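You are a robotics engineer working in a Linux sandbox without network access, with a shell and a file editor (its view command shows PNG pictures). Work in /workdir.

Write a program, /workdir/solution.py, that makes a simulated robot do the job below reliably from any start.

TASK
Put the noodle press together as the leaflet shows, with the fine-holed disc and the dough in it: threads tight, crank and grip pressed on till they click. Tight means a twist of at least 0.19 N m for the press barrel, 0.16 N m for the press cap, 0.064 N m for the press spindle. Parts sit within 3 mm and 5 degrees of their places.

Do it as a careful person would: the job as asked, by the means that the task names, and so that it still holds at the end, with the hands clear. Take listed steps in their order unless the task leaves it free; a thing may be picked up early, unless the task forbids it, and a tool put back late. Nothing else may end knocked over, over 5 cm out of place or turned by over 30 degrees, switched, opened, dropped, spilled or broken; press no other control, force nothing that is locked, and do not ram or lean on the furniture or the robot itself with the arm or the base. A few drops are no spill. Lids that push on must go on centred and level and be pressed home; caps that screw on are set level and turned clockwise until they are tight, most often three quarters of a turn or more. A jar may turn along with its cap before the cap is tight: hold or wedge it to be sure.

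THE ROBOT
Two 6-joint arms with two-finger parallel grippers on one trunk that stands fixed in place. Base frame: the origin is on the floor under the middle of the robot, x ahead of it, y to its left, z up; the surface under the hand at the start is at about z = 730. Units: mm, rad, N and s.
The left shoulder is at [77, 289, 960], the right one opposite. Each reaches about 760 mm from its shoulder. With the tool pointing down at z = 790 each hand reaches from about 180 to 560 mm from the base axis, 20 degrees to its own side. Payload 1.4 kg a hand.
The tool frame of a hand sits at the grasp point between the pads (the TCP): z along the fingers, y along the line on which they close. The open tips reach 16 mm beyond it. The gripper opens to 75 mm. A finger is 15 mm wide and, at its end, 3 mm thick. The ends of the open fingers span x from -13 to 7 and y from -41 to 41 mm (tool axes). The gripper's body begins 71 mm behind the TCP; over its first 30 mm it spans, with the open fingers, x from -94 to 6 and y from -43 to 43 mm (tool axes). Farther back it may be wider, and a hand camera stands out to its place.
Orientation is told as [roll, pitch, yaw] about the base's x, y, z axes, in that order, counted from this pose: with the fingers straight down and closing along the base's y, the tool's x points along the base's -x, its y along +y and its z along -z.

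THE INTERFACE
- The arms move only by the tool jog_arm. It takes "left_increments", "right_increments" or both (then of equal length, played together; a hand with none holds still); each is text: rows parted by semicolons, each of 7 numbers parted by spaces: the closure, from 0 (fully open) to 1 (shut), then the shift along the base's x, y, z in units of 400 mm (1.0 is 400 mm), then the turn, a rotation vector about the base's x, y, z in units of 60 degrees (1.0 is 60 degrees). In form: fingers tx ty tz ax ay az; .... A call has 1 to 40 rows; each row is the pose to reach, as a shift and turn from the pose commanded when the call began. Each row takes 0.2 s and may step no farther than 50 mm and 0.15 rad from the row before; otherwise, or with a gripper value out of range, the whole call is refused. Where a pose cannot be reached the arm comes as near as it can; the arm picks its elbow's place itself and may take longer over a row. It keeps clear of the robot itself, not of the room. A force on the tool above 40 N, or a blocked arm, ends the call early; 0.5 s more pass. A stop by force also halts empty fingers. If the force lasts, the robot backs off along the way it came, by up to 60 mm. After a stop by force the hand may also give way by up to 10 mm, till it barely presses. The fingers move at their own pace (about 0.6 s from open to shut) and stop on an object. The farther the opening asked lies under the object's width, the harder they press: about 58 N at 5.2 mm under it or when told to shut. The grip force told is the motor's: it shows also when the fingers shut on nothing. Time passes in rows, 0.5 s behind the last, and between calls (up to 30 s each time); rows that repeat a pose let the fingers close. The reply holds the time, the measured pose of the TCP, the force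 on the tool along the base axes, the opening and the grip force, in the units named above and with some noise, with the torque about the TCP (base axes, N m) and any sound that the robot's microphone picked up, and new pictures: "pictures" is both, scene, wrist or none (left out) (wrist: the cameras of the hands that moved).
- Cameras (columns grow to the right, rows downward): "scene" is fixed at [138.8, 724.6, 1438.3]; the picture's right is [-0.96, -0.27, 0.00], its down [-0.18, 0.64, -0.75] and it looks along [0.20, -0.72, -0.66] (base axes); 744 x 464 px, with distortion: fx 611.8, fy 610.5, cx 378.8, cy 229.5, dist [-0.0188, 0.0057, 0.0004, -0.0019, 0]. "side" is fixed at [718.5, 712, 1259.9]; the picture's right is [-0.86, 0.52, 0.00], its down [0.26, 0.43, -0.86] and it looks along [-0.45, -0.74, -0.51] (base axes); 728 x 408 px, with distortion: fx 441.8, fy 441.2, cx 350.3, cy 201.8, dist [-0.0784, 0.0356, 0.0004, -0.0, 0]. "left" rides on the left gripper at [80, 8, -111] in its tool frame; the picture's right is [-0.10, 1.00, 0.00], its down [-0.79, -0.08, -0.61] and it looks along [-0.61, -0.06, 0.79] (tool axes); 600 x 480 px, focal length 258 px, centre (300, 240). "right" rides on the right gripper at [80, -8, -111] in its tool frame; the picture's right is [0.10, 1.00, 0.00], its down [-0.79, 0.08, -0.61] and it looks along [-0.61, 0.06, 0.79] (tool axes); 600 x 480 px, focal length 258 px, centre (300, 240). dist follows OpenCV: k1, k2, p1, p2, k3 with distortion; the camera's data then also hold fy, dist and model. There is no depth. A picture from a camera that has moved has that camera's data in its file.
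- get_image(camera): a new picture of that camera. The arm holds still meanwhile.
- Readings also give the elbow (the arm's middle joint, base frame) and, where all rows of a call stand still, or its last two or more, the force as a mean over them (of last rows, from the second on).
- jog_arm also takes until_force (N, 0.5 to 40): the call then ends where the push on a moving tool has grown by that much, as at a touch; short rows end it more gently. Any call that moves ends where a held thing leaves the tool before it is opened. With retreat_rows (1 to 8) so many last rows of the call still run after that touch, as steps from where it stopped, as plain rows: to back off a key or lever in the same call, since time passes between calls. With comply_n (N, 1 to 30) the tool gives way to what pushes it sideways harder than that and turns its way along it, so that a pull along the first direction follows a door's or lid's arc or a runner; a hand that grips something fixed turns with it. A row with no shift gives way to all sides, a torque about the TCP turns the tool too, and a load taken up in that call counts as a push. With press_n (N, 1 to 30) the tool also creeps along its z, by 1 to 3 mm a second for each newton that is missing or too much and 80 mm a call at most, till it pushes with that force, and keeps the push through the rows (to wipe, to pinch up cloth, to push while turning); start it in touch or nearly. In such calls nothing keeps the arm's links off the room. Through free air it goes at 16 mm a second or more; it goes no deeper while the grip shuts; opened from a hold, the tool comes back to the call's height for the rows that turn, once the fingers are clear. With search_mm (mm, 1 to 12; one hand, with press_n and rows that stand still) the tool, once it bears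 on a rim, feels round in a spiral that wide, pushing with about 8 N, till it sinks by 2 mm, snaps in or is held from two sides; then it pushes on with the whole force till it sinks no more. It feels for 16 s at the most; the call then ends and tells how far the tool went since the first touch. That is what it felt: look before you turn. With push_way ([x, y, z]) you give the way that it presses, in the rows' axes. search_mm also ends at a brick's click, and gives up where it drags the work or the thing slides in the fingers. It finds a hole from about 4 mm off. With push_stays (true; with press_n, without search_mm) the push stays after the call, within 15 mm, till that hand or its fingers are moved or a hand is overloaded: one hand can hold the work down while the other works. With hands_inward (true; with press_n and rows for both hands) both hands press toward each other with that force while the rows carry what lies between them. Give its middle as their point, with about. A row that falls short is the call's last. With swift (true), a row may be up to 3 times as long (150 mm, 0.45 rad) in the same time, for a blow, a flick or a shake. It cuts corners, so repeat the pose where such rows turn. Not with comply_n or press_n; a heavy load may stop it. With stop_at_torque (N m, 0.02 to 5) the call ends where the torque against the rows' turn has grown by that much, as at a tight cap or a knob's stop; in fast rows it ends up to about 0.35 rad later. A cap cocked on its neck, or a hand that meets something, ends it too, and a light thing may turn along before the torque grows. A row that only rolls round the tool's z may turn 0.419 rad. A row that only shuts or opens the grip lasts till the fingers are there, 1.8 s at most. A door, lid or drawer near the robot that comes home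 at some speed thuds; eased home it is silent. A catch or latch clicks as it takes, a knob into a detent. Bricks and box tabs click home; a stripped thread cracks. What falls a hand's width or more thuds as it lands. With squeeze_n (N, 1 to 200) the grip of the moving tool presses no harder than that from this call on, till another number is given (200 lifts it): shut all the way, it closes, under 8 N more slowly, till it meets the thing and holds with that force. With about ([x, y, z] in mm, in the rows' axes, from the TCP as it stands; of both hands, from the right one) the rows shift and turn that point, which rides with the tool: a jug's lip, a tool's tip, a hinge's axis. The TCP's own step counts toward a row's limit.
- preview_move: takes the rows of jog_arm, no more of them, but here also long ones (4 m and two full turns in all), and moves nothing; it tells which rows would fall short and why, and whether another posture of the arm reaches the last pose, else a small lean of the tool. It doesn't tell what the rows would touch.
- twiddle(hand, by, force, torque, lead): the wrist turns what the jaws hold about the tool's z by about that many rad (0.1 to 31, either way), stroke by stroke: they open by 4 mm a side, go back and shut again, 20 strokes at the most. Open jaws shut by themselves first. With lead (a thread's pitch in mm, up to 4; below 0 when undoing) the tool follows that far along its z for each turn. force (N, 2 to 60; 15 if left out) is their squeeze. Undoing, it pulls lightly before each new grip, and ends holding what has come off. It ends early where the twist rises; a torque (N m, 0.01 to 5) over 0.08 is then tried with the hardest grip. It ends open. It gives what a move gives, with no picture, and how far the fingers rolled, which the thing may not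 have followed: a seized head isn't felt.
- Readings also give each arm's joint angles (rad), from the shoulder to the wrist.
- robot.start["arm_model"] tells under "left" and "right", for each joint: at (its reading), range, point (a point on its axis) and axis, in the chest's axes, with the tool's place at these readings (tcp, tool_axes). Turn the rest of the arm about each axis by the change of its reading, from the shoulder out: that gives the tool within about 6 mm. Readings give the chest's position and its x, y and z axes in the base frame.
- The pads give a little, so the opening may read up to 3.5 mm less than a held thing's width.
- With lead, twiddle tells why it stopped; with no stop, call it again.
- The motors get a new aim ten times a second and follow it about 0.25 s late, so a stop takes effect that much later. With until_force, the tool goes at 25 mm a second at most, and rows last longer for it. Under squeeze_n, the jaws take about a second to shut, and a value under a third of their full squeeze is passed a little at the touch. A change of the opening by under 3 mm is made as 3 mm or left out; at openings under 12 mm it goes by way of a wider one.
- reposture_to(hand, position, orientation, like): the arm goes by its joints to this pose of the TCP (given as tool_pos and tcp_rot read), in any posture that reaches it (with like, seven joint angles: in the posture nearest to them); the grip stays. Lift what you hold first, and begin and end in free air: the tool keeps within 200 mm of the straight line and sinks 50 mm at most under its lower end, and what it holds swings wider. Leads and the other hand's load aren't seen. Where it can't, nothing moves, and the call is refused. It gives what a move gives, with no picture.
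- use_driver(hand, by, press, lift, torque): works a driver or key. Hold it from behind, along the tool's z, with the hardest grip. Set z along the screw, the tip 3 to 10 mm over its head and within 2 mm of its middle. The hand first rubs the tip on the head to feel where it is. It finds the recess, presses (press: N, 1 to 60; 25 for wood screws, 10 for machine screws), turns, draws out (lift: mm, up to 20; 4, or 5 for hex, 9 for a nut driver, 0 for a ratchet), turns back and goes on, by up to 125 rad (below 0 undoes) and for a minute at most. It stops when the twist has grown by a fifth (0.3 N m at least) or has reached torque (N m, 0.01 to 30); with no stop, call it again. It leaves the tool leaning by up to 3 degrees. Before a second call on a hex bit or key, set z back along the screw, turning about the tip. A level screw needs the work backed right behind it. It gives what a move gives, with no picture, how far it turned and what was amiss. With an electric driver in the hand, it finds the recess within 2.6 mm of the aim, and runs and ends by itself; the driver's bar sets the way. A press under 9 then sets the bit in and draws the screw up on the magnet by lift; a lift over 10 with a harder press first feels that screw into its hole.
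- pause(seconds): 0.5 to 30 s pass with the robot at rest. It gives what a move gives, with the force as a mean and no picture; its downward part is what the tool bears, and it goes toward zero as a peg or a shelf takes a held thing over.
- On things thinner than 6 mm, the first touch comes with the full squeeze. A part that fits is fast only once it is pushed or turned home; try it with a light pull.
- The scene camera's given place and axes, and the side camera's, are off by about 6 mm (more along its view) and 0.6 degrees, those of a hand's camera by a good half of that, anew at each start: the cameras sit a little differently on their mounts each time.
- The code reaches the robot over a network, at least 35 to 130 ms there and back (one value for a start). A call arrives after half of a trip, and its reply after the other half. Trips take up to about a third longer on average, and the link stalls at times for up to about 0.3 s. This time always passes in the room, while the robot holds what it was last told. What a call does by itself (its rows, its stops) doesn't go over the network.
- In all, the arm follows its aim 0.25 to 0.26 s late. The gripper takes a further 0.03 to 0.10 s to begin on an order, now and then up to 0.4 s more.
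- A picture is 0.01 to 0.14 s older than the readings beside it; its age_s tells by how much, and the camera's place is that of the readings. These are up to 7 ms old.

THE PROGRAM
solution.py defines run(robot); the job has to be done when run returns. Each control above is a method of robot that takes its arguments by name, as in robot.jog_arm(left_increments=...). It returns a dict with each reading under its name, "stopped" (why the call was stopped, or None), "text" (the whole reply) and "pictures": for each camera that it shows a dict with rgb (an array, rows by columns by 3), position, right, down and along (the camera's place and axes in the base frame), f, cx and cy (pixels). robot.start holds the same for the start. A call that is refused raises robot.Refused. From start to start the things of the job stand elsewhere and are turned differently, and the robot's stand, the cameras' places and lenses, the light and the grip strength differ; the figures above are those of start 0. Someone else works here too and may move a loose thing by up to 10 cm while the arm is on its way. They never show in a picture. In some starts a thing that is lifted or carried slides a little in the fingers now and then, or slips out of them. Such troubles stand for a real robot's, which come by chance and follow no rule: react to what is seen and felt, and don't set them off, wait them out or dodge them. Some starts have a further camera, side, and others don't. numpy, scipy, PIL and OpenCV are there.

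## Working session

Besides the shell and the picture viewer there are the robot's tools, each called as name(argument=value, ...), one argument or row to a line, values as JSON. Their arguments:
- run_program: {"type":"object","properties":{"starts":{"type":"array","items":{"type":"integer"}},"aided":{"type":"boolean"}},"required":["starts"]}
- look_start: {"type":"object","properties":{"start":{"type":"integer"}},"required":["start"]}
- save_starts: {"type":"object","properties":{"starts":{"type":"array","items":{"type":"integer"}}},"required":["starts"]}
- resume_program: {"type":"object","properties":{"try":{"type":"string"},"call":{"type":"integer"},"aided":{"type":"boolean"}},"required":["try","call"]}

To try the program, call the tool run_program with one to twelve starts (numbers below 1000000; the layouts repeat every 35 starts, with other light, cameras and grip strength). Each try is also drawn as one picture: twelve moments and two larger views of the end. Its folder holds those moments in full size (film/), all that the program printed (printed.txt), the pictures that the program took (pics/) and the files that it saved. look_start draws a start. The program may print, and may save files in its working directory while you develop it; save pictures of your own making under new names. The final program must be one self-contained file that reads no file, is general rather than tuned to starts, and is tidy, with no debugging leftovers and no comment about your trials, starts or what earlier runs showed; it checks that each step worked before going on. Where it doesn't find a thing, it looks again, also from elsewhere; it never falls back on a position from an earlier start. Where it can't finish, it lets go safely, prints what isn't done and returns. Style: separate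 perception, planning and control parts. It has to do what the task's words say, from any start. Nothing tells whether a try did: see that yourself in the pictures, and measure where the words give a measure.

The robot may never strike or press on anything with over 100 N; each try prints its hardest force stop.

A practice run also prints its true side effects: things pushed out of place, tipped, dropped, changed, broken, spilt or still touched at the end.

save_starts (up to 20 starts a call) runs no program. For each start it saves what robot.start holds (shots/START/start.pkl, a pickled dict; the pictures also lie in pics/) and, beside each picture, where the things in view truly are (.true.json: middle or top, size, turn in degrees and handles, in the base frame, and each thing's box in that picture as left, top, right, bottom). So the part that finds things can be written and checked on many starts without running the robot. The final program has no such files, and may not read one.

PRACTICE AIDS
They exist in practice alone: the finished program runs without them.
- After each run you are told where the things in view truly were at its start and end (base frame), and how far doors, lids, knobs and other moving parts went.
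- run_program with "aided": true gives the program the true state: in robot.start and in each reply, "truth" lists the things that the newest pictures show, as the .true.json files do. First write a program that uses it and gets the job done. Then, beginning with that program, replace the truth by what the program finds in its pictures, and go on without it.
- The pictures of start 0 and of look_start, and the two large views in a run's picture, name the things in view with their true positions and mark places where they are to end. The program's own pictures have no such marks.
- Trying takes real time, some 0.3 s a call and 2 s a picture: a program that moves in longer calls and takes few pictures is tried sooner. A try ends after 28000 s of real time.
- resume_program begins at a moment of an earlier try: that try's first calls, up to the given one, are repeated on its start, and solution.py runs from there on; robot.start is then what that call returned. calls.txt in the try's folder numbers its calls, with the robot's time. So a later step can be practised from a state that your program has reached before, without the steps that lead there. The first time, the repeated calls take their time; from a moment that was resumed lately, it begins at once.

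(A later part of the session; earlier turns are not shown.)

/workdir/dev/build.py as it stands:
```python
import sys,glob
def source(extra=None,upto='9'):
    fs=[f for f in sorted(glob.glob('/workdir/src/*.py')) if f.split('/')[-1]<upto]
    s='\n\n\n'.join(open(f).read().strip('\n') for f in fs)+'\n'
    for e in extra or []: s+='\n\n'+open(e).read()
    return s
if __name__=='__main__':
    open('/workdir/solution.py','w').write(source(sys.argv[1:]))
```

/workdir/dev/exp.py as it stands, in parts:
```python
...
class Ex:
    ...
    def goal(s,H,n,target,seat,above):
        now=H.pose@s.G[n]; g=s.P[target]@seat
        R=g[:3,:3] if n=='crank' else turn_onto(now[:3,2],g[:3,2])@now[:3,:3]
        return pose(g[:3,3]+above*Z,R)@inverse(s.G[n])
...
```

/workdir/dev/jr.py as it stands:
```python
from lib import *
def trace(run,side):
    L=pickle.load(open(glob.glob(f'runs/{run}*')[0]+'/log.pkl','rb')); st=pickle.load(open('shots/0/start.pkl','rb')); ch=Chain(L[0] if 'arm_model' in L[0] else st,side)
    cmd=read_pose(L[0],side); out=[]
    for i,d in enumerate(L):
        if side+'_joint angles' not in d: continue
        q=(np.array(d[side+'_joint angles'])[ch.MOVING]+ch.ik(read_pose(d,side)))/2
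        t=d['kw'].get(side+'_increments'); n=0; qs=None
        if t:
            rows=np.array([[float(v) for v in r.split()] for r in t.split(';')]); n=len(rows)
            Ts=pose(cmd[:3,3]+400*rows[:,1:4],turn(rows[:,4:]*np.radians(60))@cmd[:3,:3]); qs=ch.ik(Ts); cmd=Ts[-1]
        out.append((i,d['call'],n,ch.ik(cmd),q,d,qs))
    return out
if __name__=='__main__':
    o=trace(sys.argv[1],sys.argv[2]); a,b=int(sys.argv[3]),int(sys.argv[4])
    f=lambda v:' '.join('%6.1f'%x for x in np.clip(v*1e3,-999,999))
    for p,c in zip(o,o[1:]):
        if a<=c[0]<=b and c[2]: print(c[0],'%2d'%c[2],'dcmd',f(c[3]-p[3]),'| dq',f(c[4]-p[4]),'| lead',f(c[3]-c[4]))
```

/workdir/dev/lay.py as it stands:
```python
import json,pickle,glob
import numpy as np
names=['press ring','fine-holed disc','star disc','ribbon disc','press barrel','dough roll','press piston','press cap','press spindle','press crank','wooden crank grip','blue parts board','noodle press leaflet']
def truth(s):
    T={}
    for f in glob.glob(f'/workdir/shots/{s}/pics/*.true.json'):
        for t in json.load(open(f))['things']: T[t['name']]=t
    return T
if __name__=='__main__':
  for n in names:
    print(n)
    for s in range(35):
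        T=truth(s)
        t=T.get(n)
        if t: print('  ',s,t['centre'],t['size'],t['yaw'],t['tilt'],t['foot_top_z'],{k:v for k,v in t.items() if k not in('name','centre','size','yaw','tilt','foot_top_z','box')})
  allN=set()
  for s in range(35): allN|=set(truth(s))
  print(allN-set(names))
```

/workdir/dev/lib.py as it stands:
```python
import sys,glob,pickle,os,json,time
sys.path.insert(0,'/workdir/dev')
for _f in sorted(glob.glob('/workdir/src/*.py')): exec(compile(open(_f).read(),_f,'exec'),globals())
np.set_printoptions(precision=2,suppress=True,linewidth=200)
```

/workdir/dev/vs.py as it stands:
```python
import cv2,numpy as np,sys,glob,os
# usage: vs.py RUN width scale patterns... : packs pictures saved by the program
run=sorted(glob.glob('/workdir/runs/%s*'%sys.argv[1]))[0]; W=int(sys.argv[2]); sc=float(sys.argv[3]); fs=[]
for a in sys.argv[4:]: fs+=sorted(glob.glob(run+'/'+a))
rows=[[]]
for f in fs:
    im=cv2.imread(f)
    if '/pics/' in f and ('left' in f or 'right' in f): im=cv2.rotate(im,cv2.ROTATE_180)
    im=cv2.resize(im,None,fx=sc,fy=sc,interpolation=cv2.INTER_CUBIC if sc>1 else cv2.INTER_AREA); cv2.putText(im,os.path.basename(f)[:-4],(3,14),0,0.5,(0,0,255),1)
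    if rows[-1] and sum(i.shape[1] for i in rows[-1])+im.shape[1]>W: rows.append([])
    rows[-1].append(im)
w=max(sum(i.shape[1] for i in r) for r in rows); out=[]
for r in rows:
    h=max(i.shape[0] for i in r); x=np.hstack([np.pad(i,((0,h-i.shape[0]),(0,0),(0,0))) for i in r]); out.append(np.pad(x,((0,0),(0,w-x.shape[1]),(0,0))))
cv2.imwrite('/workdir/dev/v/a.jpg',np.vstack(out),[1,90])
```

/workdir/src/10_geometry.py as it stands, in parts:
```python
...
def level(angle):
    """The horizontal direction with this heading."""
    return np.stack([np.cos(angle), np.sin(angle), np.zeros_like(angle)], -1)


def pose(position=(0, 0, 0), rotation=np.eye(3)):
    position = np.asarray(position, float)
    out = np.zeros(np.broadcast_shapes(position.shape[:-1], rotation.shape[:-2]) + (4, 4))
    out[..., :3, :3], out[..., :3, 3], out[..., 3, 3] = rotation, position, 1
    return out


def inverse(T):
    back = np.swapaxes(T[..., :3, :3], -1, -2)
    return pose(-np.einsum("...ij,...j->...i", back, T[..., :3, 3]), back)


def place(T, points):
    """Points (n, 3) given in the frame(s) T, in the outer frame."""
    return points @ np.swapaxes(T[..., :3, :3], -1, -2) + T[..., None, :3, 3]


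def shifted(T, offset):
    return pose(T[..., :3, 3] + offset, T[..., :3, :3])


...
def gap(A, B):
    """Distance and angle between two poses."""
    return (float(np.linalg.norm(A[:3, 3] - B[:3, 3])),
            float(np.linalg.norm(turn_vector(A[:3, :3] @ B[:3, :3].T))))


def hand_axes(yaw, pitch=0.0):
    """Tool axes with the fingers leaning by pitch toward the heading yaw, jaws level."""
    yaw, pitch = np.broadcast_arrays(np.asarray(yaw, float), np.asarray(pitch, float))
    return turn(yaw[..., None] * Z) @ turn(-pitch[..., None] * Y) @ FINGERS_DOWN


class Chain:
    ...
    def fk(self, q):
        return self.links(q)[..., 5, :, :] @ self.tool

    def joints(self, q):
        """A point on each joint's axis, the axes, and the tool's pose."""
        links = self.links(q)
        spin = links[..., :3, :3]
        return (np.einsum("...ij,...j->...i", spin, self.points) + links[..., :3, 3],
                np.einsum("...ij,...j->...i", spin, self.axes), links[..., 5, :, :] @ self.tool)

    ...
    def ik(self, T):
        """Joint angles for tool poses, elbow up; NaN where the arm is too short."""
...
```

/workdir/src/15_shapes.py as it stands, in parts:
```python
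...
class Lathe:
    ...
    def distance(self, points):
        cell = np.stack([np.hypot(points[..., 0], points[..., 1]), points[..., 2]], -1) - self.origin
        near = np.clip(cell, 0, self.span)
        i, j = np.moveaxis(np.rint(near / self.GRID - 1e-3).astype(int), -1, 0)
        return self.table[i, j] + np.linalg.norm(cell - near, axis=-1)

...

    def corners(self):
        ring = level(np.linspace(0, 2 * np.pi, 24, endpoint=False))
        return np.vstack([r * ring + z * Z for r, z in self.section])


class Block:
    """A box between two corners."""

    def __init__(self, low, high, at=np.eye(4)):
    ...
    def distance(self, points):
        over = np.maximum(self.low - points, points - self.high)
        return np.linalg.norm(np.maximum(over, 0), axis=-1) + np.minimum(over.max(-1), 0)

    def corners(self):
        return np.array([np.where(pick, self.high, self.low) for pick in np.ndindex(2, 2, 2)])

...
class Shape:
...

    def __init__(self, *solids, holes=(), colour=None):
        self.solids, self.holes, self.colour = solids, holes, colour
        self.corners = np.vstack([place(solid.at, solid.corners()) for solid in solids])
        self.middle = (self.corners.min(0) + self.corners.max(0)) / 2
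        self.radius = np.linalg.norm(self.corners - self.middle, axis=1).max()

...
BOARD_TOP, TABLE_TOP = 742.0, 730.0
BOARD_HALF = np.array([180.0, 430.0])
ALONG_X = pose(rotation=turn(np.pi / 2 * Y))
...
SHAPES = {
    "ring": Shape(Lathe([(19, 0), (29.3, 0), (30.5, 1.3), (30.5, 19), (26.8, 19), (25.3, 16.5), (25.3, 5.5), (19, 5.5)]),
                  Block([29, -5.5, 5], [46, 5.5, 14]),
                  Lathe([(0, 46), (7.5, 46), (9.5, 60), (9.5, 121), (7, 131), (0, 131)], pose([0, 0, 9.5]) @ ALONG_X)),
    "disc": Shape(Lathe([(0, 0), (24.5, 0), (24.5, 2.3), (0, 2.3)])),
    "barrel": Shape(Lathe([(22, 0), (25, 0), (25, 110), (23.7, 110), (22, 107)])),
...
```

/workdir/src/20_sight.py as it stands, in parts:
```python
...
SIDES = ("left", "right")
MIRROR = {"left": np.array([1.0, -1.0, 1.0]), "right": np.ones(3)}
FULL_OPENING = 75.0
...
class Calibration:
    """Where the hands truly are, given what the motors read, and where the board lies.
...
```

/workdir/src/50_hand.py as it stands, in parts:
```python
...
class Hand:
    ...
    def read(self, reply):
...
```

View /workdir/dev/v/a.jpg

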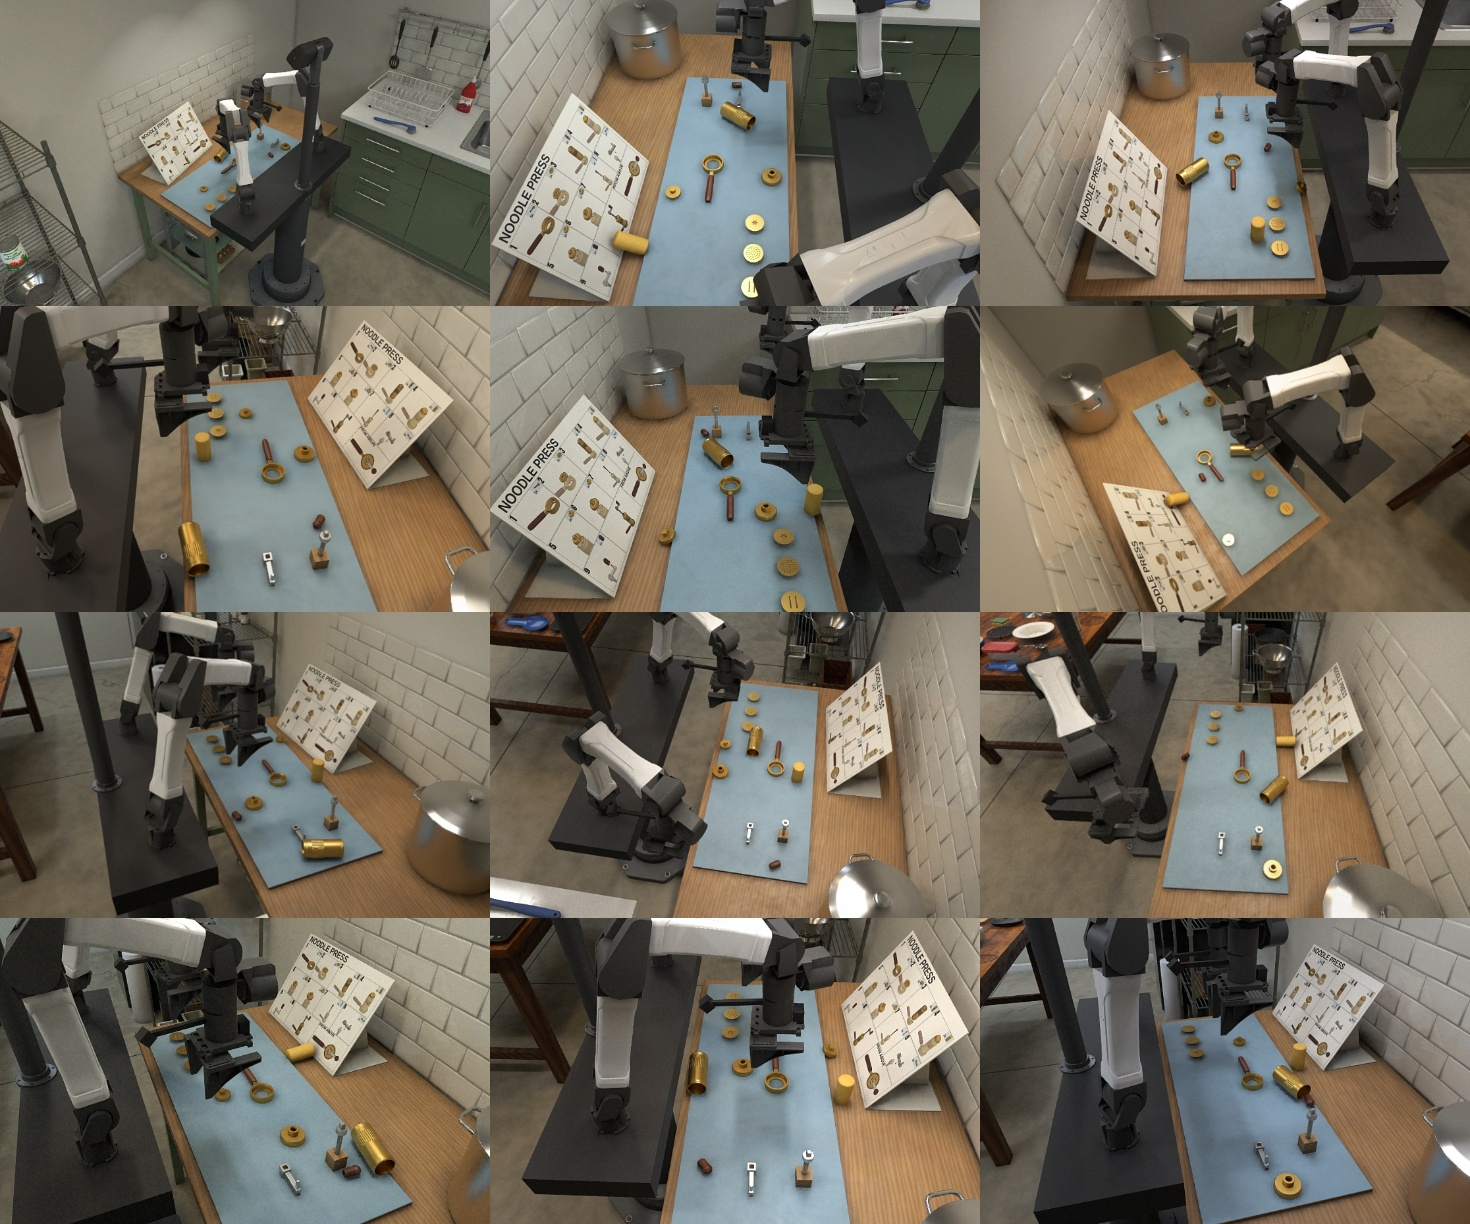

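```bash
cd /workdir
python3 - <<'EOF'
import sys; sys.path.insert(0,'/workdir/dev')
from lay import *
for s in range(35):
    T=truth(s); c=np.array(T['blue parts board']['centre']); l=T['noodle press leaflet']
    f=lambda n:'%4d %4d'%tuple(np.array(T[n]['centre'][:2])-c[:2])+('/%d'%T[n]['tilt'] if T[n]['tilt'] not in(0,90,88,89) else '') if n in T else '   ?    ?'
    print('%2d'%s,'%4d %4d'%tuple(c[:2]),'| leaf',f('noodle press leaflet'),l['yaw'],'|',' | '.join(f(n) for n in('press barrel','dough roll','press piston','press cap','wooden crank grip')))
EOF
```

```text
 0  369  -70 | leaf  332  225 -88.0 |  -79   70 |  126  296 |   15  338 | -160  -22 |  103   39
 1  369  -20 | leaf  338  161 -80.0 |  146   -4 | -172  115 |   30  263 |  -85 -308 |  -67 -186Traceback (most recent call last):
  File "<stdin>", line 4, in <module>
KeyError: 'noodle press leaflet'
```

```bash
cd /workdir && python3 - <<'EOF'
import sys; sys.path.insert(0,'/workdir/dev')
from lay import *
for s in range(35):
    T=truth(s); c=np.array(T['blue parts board']['centre']); l=T.get('noodle press leaflet',{'yaw':0})
    f=lambda n:'%4d %4d'%tuple(np.array(T[n]['centre'][:2])-c[:2])+('/%d'%T[n]['tilt'] if T[n]['tilt'] not in(0,90,88,89) else '') if n in T else '?'
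    print('%2d'%s,'%3d %4d'%tuple(c[:2]),'L',f('noodle press leaflet'),int(l['yaw']),'|','|'.join(f(n) for n in('press barrel','dough roll','press piston','press cap','wooden crank grip')))
EOF
```

```text
 0 369  -70 L  332  225 -88 |  -79   70| 126  296|  15  338|-160  -22| 103   39
 1 369  -20 L  338  161 -80 |  146   -4|-172  115|  30  263| -85 -308| -67 -186
 2 469 -120 L ? 0 |  -20 -212| 213  254/58| 139   86|-132   15|  -5 -382
 3 419  -20 L ? 0 |  176   44| -27  298|-188  102/35| 100 -152| -88  -87
 4 419  -70 L ? 0 | -155 -108|   0  301| 173  239|-146   54| -65 -376
 5 469  -20 L ? 0 | -178 -231|-138   72|   3  248| 142   43| 118 -192
 6 419   30 L ? 0 |  -82 -356| -64   77| 144   15|-118  -56| -64 -220
 7 469  -70 L ? 0 |  139 -111| 145  213|  15  189| -87   -4|  35 -367
 8 419  -20 L ? 0 |   81 -156|-175   76| 195  155/23| -53   83| 131 -292
 9 419 -120 L ? 0 |  174 -102|  56  275|-156  176|-156 -171| 130  -25
10 519 -120 L ? 0 | -170  -67|  22  155|-132   89| -55 -105|-169 -212
11 419  -20 L ? 0 | -109   47| 221   83/48| 150  310|-146 -270|  96   53
12 469  -70 L ? 0 |  146 -199| -44  -14|  27  189|-128   59|  37 -235
13 469  -20 L  330  175 -85 |    6 -379| 171  -62| 173  236| -88 -107|-163 -150
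14 419 -120 L ? 0 |  186   97/103| -47   32|-119   64|  95 -175|-170 -183
15 419 -120 L ? 0 |  -45 -380| 113  107|  45  387|-117   50|-149  130
16 469  -20 L ? 0 |   45 -379| -72  -13|-167   68| 179   44|-112 -299
17 369  -70 L ? 0 |  -58   39| 131 -101| 154  140| -84 -366|  -1 -206
18 419  -20 L ? 0 | -158 -135|  58  148| 146  142|-142 -249|-168   51
19 419  -20 L ? 0 |   76 -200| -39  -49|  65  333| -53   22| 143 -369
20 519   30 L ? 0 |  -52   84| 119  -48|-163   66|-158  -64|  74 -390
21 419  -20 L ? 0 | -153   66|  -6 -109| 188  221/35| 191  -55/20| 117 -125
22 469  -20 L ? 0 |  128  107| 151  192|-161  115|  87 -155| -17 -178
23 419  -70 L ? 0 | -177 -130| 218  155/74| -84    0|  79 -101|-118 -149
24 469 -170 L ? 0 | -171  -26|  76  160|  79  363| -64   39| 119 -365
25 469 -170 L ? 0 |  166  -89| 155  170| -23  336|-114   58| 118   30
26 369  -20 L ? 0 |   46 -151|   1  201| -71   11| 141   37| -34 -194Traceback (most recent call last):
  File "<stdin>", line 4, in <module>
KeyError: 'blue parts board'
```

```bash
cd /workdir && python3 - <<'EOF'
s=open('src/15_shapes.py').read()
s=s.replace('''    def corners(self):
        ring = level(np.linspace(0, 2 * np.pi, 24, endpoint=False))
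        return np.vstack([r * ring + z * Z for r, z in self.section])
''','''    def corners(self):
        """Points on the outer side, a finger's breadth apart."""
        hull = cv2.convexHull(self.section.astype(np.float32))[:, 0]
        low, high = self.section[:, 1].min(), self.section[:, 1].max()
        levels = np.linspace(low, high, 2 + int((high - low) / 25))
        ring = level(np.linspace(0, 2 * np.pi, 8, endpoint=False))
        return np.vstack([hull[:, 0].max() * ring + z * Z for z in levels])
''') if False else s
s=s.replace('''    def __init__(self, *solids, holes=(), colour=None):
        self.solids, self.holes, self.colour = solids, holes, colour
''','''    def __init__(self, *solids, holes=()):
        self.solids, self.holes = solids, holes
''')
s=s.replace('''        ring = level(np.linspace(0, 2 * np.pi, 24, endpoint=False))
        return np.vstack([r * ring + z * Z for r, z in self.section])
''','''        """Rings of points round the corners of the section, and between those that lie far apart."""
        ring = level(np.linspace(0, 2 * np.pi, 12, endpoint=False))
        section = np.vstack([np.linspace(a, b, 1 + int(abs(b[1] - a[1]) / 25), endpoint=False)
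                             for a, b in zip(self.section, np.roll(self.section, -1, 0))])
        return np.vstack([r * ring + z * Z for r, z in section if r > 0])
''')
open('src/15_shapes.py','w').write(s)
EOF
cat > src/40_room.py <<'EOF'
# =============================================================================
# Planning: room for the arms
# =============================================================================

# Spheres (x, z, radius) that fill a finger, and (x, y, z, radius) that cover the rest of the right hand.
FINGER_SPHERES = np.array([(x, z, radius) for z, radius, row in (
    (14.3, 1.7, (5, -1.5, -8)), (8, 2.8, (4, -5, -13)), (0, 3.8, (3, -7, -17)), (-10, 5, (2, -11, -25)),
    (-22, 6.5, (0, -16, -33)), (-36, 9.5, (-2, -25, -47)), (-52, 12.5, (-5, -35, -62)), (-66, 13, (-6, -45, -82)))
    for x in row], float)
BODY_SPHERES = np.array([(x, y, -92, 22) for x in (-70, -44, -14) for y in (-28, 0, 28)]
                        + [(-44, 0, z, 37) for z in (-125, -155, -185)]
                        + [(10, -3, -116, 13), (45, -5, -120, 13), (88, -8, -124, 26)], float)
WRIST = np.array([[-44.0, 0.0, -166.0]])
PLATFORM = Block([-150, -440, 780], [158, 440, 858])
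FAR = 80.0


@dataclass
class Thing:
    shape: Shape
    pose: np.ndarray


@dataclass
class Posture:
    """An arm's joint angles, its opening, and what it carries (with the pose in the tool's frame)."""

    q: np.ndarray
    opening: float = FULL_OPENING
    cargo: Thing = None


class Room:
    """What stands where, and how much room that leaves an arm.

    All clearances are reckoned so that TIGHT is just enough to grasp by, and WIDE enough to travel by.
    """

    TIGHT, WIDE = 5.0, 24.0
    JOINT_ROOM = 0.07

    def __init__(self, calibration):
        self.calibration, self.chains = calibration, calibration.chains
        self.things = {}
        self.postures = {}
        self.random = np.random.default_rng(0)

    def spheres(self, side, posture):
        """Centres (..., n, 3) and radii of spheres round the fingers, the hand, the wrist and the links."""
        x, z, radius = FINGER_SPHERES.T
        hand = np.vstack([np.c_[x, sign * (posture.opening / 2 + radius), z, radius] for sign in (1, -1)]
                         + [BODY_SPHERES * np.r_[MIRROR[side], 1]])
        points, _, tool = self.chains[side].joints(posture.q)
        wrist = place(tool, WRIST)
        shares = np.array([0.0, 0.3, 0.6, 0.85])[:, None]
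        links = [wrist + 1.6 * (points[..., 4:5, :] - wrist)]
        links += [points[..., j:j + 1, :] + shares * (points[..., j - 1:j, :] - points[..., j:j + 1, :]) for j in (3, 2)]
        return np.concatenate([place(tool, hand[:, :3])] + links, -2), np.r_[hand[:, 3], 42, [50] * 8], tool

    def floor(self, points, spread=0.0):
        """The height of the board or table under points."""
        local = place(inverse(self.calibration.board_pose), points)
        return np.where(np.all(np.abs(local[..., :2]) < BOARD_HALF + np.asarray(spread)[..., None], -1), BOARD_TOP, TABLE_TOP)

    def _behind(self, points):
        """Distance from what may stand behind the board: the leaning leaflet, and pots past its end."""
        x, y, z = np.moveaxis(place(inverse(self.calibration.board_pose), points), -1, 0)
        x = x - BOARD_HALF[0] - 30
        slope = 0.58 * (z + BOARD_TOP - TABLE_TOP) - 0.81 * x
        return np.minimum(slope, np.maximum.reduce([-x, np.abs(y) * -1 + BOARD_HALF[1], z - 240]))

    @staticmethod
    def _from_thing(thing, centres, radii):
        out = np.full(centres.shape[:-1], FAR)
        middle = place(thing.pose, thing.shape.middle[None])[0]
        radii = np.broadcast_to(radii, out.shape)
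        near = np.sum((centres - middle) ** 2, -1) < (thing.shape.radius + radii + 40) ** 2
        out[near] = thing.shape.distance(place(inverse(thing.pose), centres[near])) - radii[near]
        return out.min(-1)

    @staticmethod
    def _between(centres, radii, other_centres, other_radii):
        squares = (np.sum(centres ** 2, -1)[..., None] + np.sum(other_centres ** 2, -1)[..., None, :]
                   - 2 * centres @ np.swapaxes(other_centres, -1, -2))
        return (np.sqrt(np.maximum(squares, 0)) - radii[:, None] - other_radii).min((-1, -2))

    def clearance(self, side, posture, close=(), skip=(), others=None):
        """The arm's least clearance in each of the posture's joint angles (n, 6); -FAR where out of range.

        It may come very near the things named in close; others is the other arm's posture.
        """
        out = np.full(len(posture.q), -FAR)
        able = self.chains[side].room(posture.q) > self.JOINT_ROOM
        if not able.any():
            return out
        centres, radii, tool = self.spheres(side, Posture(posture.q[able], posture.opening))
        coarse = np.r_[1, 15:25, 25, 39:len(radii)]
        hand, links = coarse[:-8], coarse[-4:]
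        least = np.minimum.reduce([
            (centres[..., 2] - radii - self.floor(centres, radii + 3)).min(-1) + 4,
            (self._behind(centres) - radii).min(-1),
            (PLATFORM.distance(centres[:, hand]) - radii[hand]).min(-1) - 5,
            self._between(centres[:, hand], radii[hand], centres[:, links], radii[links]),
            self._between(centres[:, hand], radii[hand], self.chains[side].base + np.outer([-50, 20], Z), np.full(2, 70.0))])
        other_side = SIDES[1 - SIDES.index(side)]
        other_centres, other_radii, _ = self.spheres(other_side, others or self.postures[other_side])
        least = np.minimum(least, self._between(centres[:, coarse], radii[coarse], other_centres[coarse], other_radii[coarse]) - 12)
        cargo = None if posture.cargo is None else place(tool @ posture.cargo.pose, posture.cargo.shape.corners)
        if cargo is not None:
            least = np.minimum.reduce([least, (cargo[..., 2] - self.floor(cargo)).min(-1) + 8, self._behind(cargo).min(-1) + 15,
                                       PLATFORM.distance(cargo).min(-1),
                                       self._between(cargo, np.zeros(cargo.shape[1]), other_centres, other_radii)])
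        for name, thing in self.things.items():
            if name not in skip:
                ease = self.TIGHT * (name in close)
                least = np.minimum(least, self._from_thing(thing, centres, radii) + ease)
                if cargo is not None and name not in close:
                    least = np.minimum(least, self._from_thing(thing, cargo, 0.0))
        out[able] = least
        return out

    def footing(self, thing, skip=()):
        """How far a thing that is set down lies from the others and from the board's borders."""
        points = place(thing.pose, thing.shape.corners)
        inside = BOARD_HALF - np.abs(place(inverse(self.calibration.board_pose), points)[:, :2])
        return min([inside.min() + 20] + [float(self._from_thing(other, points, 0.0))
                                          for name, other in self.things.items() if name not in skip])

    def steps(self, side, corners, stride=28.0):
        """Joint angles, a row apart, along straight pieces in joint space."""
        out = []
        for a, b in zip(corners, corners[1:]):
            tools = self.chains[side].fk(np.linspace(a, b, 5))
            length = np.linalg.norm(np.diff(tools[:, :3, 3], axis=0), axis=1).sum()
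            count = int(max(length, 300 * np.abs(b - a).max(), 260 * gap(tools[0], tools[-1])[1]) / stride) + 1
            out.append(np.linspace(a, b, count + 1)[1:])
        return np.vstack(out)

    def route(self, side, goal, skip=()):
        """Joint angles, a row apart, from the arm's present posture to goal; None if there is no way."""
        now, chain = self.postures[side], self.chains[side]

        def room_at(q):
            return self.clearance(side, Posture(np.array(q), now.opening, now.cargo), skip=skip)

        def shortfall(corners):
            path = self.steps(side, corners, 14.0)
            climb = 2.5 * np.arange(len(path))
            wanted = np.minimum(self.WIDE, np.minimum(ends[0] + climb, ends[1] + climb[::-1]) - 1.5)
            return (wanted - room_at(path)).max()

        def raised(q):
            tool = chain.fk(q)
            options = [chain.ik(shifted(tool, height * Z)) for height in (40, 90, 150)]
            options += [q - lift * np.array([0, 1, back, 0, 0, 0]) for lift in (0.15, 0.3, 0.5) for back in (0, -0.8)]
            return [[]] + [[option] for option, room in zip(options, room_at(options)) if room > self.TIGHT]

        def length(corners):
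            return np.linalg.norm(np.diff(corners, axis=0) * [1.5, 1.5, 1.2, 0.6, 0.6, 0.3], axis=1).sum()

        ends = room_at([now.q, goal])
        ends[0] = max(ends[0], -10.0)
        if shortfall([now.q, goal]) <= 0:
            return self.steps(side, [now.q, goal])
        ways = sorted(([now.q] + up + down + [goal] for up in raised(now.q) for down in raised(goal)), key=length)
        vias = (now.q + goal) / 2 + self.random.normal(0, 1, (300, 6)) * [0.3, 0.4, 0.4, 0.5, 0.4, 0.6]
        detours = []
        for via in vias[room_at(vias) > self.WIDE]:
            way = ways[self.random.integers(len(ways))]
            detours.append(way[:(len(way) + 1) // 2] + [via] + way[(len(way) + 1) // 2:])
        best, least = None, 8.0
        for way in ways + sorted(detours, key=length)[:80]:
            missing = shortfall(way)
            if missing < least:
                best, least = way, missing
            if missing <= 0:
                break
        return None if best is None else self.steps(side, best)
EOF
cat > src/42_grasps.py <<'EOF'
# =============================================================================
# Planning: grasps and transfers
# =============================================================================

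@dataclass
class Hold:
    """A way to hold a part: across width at a height on its axis, depth beyond the TCP, leaning by tilt."""

    width: float
    height: float
    depth: float
    tilt: float
    merit: float = 0.0
    frame: np.ndarray = field(default_factory=lambda: np.eye(4))

    def grasps(self, spins):
        """The tool's poses in the part's frame, from these sides."""
        axes = hand_axes(spins, self.tilt)
        return self.frame @ pose(self.height * Z - axes @ [-2.5 * abs(np.sin(self.tilt)), 0, self.depth], axes)


def holds(width, height, depth, tilts, best=0.0, merit=0.0, frame=np.eye(4)):
    """Holds at several tilts (degrees); the nearer to the best tilt, the better."""
    return [Hold(width, height, depth, np.radians(tilt), merit - abs(tilt - best) / 12, frame) for tilt in tilts]


@dataclass
class Part:
    """How a part is handled: its holds, the squeeze, and the sides from which it can be taken."""

    holds: list
    squeeze: float
    spins: np.ndarray = field(default_factory=lambda: np.radians(np.arange(0, 360, 15)))
    round: bool = True
    rolls: bool = False


STEEP = (-100, -85, -70, -55, -45, -35, -20, 0, 20, 35, 45, 55, 70, 85, 100, 115, 130)
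GENTLE = (-30, -15, 0, 10, 20, 30, 40, 50)
PARTS = {
    "ring": Part(holds(61, 11, 7, GENTLE, 10), 200, round=False),
    "disc": Part(holds(49, 1.1, 10.5, (-10, 0, 10, 20, 30, 37), 5), 18),
    "barrel": Part(holds(51, 78, 0, STEEP, 30) + holds(50, 95, 3, STEEP[:-3], 20, -1), 200, rolls=True),
    "dough": Part(holds(41, 70, 6, STEEP[2:-3], 10) + holds(41, 45, 2, STEEP + (145,), 40, -15), 4.5, rolls=True),
    "piston": Part(holds(16, 19, 10, GENTLE + (60,)) + holds(42.6, 6.5, 10, GENTLE, merit=-15), 30),
    "cap": Part(holds(57.5, 7, 11, GENTLE) + holds(23.6, 23, 9, GENTLE + (60,), merit=-3), 200),
    "spindle": Part(holds(21.2, 103, 3, GENTLE + (60,)), 200),
    "crank": Part(holds(19, 6, 10, (-40, -30, -20, -10, 0, 10, 20, 30, 40), 10), 200, np.array([0, np.pi]), round=False),
    "grip": Part(holds(21, 19, 7, STEEP, 30), 200, rolls=True),
}
HANDLE = Part(holds(19, 105, 7, (45, 55, 65, 75, 90), 55, frame=pose([0, 0, 9.5]) @ ALONG_X), 200,
              np.radians([-15, 0, 15]), round=False)


@dataclass
class Transfer:
    """One hand takes a part at grasp (the tool in the part's frame) and lets it go with the tool at release."""

    side: str
    hold: Hold
    grasp: np.ndarray
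    goal: np.ndarray
    release: np.ndarray
    score: float


def jaws_for(hold):
    """The opening to come with."""
    return min(FULL_OPENING, hold.width + 16)


def withdrawn(tools, distance):
    return tools @ pose([0, 0, -distance])


class GraspPlanner:
    """Chooses hands, holds and sides by trying them all against the room."""

    STAND_OFF = 45.0

    def __init__(self, room, parked):
        self.room, self.parked = room, parked

    def rate(self, side, name, part, where, rise, close=(), others=None, sink=0.0):
        """Scores (holds, spins) for handling a part at a pose where it comes or goes rise mm upright.

        The score is -inf where there is no room. The part may be let go up to sink mm above its place.
        """
        room, chain = self.room, self.room.chains[side]
        others = others or self.parked[SIDES[1 - SIDES.index(side)]]
        thing = Thing(SHAPES[name], where)
        scores = np.full((len(part.holds), len(part.spins)), -np.inf)
        for row, hold in zip(scores, part.holds):
            tools = where @ hold.grasps(part.spins)
            q = chain.ik(np.stack([tools, shifted(tools, rise * Z), withdrawn(tools, 20), withdrawn(tools, self.STAND_OFF)]))
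            joint_room = chain.room(q).min(0)
            able = np.flatnonzero((joint_room > room.JOINT_ROOM + 0.04) & (np.ptp(q, axis=0).max(-1) < 0.9))
            if not len(able):
                continue
            q = q[:, able]
            own = room._from_thing(thing, *room.spheres(side, Posture(q[0], hold.width + 3))[:2])
            clear = room.clearance(side, Posture(q.reshape(-1, 6), jaws_for(hold)), close, (name,), others)
            clear = clear.reshape(4, -1) + np.array([0, -3, -2, -6])[:, None]
            score = (hold.merit + 0.3 * np.minimum(clear, 20).sum(0) / 2 + 15 * np.minimum(joint_room[able], 0.35)
                     - 1.5 * np.abs(q[0, :, 4] - np.pi / 2) - 0.5 * np.abs(q[0, :, 5]))
            row[able] = np.where((clear.min(0) >= room.TIGHT) & (own > -0.5), score, -np.inf)
        return scores

    @staticmethod
    def pair(side, part, taken, given, goal):
        """The best transfer, from the scores for taking a part and for giving it up at goal."""
        if part.round:
            total = taken.max(1) + given.max(1)
            i = total.argmax()
            first, second, score = taken[i].argmax(), given[i].argmax(), total[i]
        else:
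            i, first = np.unravel_index((taken + given).argmax(), taken.shape)
            second, score = first, (taken + given)[i, first]
        grasps = part.holds[i].grasps(part.spins)
        return Transfer(side, part.holds[i], grasps[first], goal, goal @ grasps[second], score)
EOF
cat > dev/t3.py <<'EOF'
from lib import *
import base64,zlib
st=pickle.loads(zlib.decompress(base64.b64decode(open('runs/010_start0/state_ring.txt').read())))
cal=Calibration(st['start']); cal.errors=st['errors']; cal.board=st['board']
room=Room(cal)
for n,P in st['P'].items(): room.things[n]=Thing(SHAPES[n],P)
parked={h:Posture(cal.chains[h].ik(pose([240,-400*MIRROR[h][1],985],hand_axes(-.5*MIRROR[h][1],0.1)))) for h in SIDES}; room.postures=dict(parked)
print([ (room.clearance(h,Posture(parked[h].q[None])),parked[h].q) for h in SIDES])
gp=GraspPlanner(room,parked)
for n,p in PARTS.items():
    for h in SIDES:
        t=time.time(); s=gp.rate(h,n,p,st['P'][n],30); print(n,h,'%.2fs'%(time.time()-t),' '.join('%d:%.0f'%(round(np.degrees(H.tilt)),x) for H,x in zip(p.holds,s.max(1)) if x>-99))
print(gp.rate('left','ring',HANDLE,st['P']['ring'],10))
t=time.time(); r=room.route('right',cal.chains['right'].ik(pose([400,0,800],hand_axes(.5,.3)))); print(len(r),time.time()-t)
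EOF
python3 dev/t3.py
```

```text
[(array([34.84]), array([-0.51, -0.18,  1.95,  1.27,  1.57, -0.01])), (array([34.92]), array([-0.51, -0.18,  1.95,  1.26,  1.57, -0.01]))]
ring left 0.02s 
ring right 0.03s 
disc left 0.03s -10:14 0:15 10:15 20:13 30:12 37:11
disc right 0.02s -10:11 0:12 10:15 20:14 30:13 37:12
barrel left 0.05s -100:3 -85:3 100:8 115:8 130:6 -100:3 -85:2 85:1
barrel right 0.05s -100:5 -85:7 -100:6 -85:7 -70:5
dough left 0.08s -70:4 -55:10 -45:11 -35:12 -20:14 0:16 20:16 35:15 45:14 55:13 70:8 -55:-10 -45:-7 -35:-5 -20:-4 0:-1 20:1 35:2 45:2 55:1
dough right 0.04s 55:13 70:9 55:1
piston left 0.07s -15:15 0:17 10:16 20:15
piston right 0.02s 
cap left 0.07s 0:12
cap right 0.07s 0:12
spindle left 0.01s 
spindle right 0.03s -30:13 -15:15 0:17 10:16 20:15 30:15 40:14 50:13 60:11
crank left 0.00s 
crank right 0.02s -40:10 -30:11 -20:12 -10:13 0:15 10:15 20:14 30:12 40:8
grip left 0.02s 
grip right 0.04s -100:3 -85:5 85:10
[[-inf -inf -inf]
 [-inf -inf -inf]
 [-inf -inf -inf]
 [-inf -inf -inf]
 [-inf -inf -inf]]
19 0.004666805267333984
```

```bash
cd /workdir && ls . src dev runs && wc -l src/*.py dev/*.py
```

```text
.:
dev
pics
runs
shots
solution.py
src
start0

dev:
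an1.py
an2.py
an3.py
an4.pkl
an4.py
an5.py
an6.pkl
an6.py
an7.py
build.py
collect1.py
debug.py
exp.py
fing.py
fr.py
jr.py
kin.py
kp.py
lay.py
lib.py
m1.py
m2.py
m3.py
m4.py
mont.py
s006.pkl
t1.py
t2.py
t3.py
v
vs.py
x1.py
x2.py
x3.py
x4.py

runs:
003_start0
004_start0
004_start7
005_start0
006_start0
007_start0
008_start0
009_start0
010_start0

src:
00_head.py
10_geometry.py
15_shapes.py
20_sight.py
25_fit.py
40_room.py
42_grasps.py
50_hand.py
    11 src/00_head.py
   192 src/10_geometry.py
   164 src/15_shapes.py
   291 src/20_sight.py
   123 src/25_fit.py
   178 src/40_room.py
   120 src/42_grasps.py
   122 src/50_hand.py
    26 dev/an1.py
    10 dev/an2.py
    16 dev/an3.py
    50 dev/an4.py
    25 dev/an5.py
    41 dev/an6.py
    32 dev/an7.py
     8 dev/build.py
    71 dev/collect1.py
    34 dev/debug.py
    92 dev/exp.py
    60 dev/fing.py
    11 dev/fr.py
    18 dev/jr.py
    42 dev/kin.py
     9 dev/kp.py
    18 dev/lay.py
     4 dev/lib.py
    21 dev/m1.py
    35 dev/m2.py
    28 dev/m3.py
    13 dev/m4.py
    19 dev/mont.py
    16 dev/t1.py
    23 dev/t2.py
    14 dev/t3.py
    15 dev/vs.py
    12 dev/x1.py
    20 dev/x2.py
    23 dev/x3.py
    23 dev/x4.py
  2030 total
```

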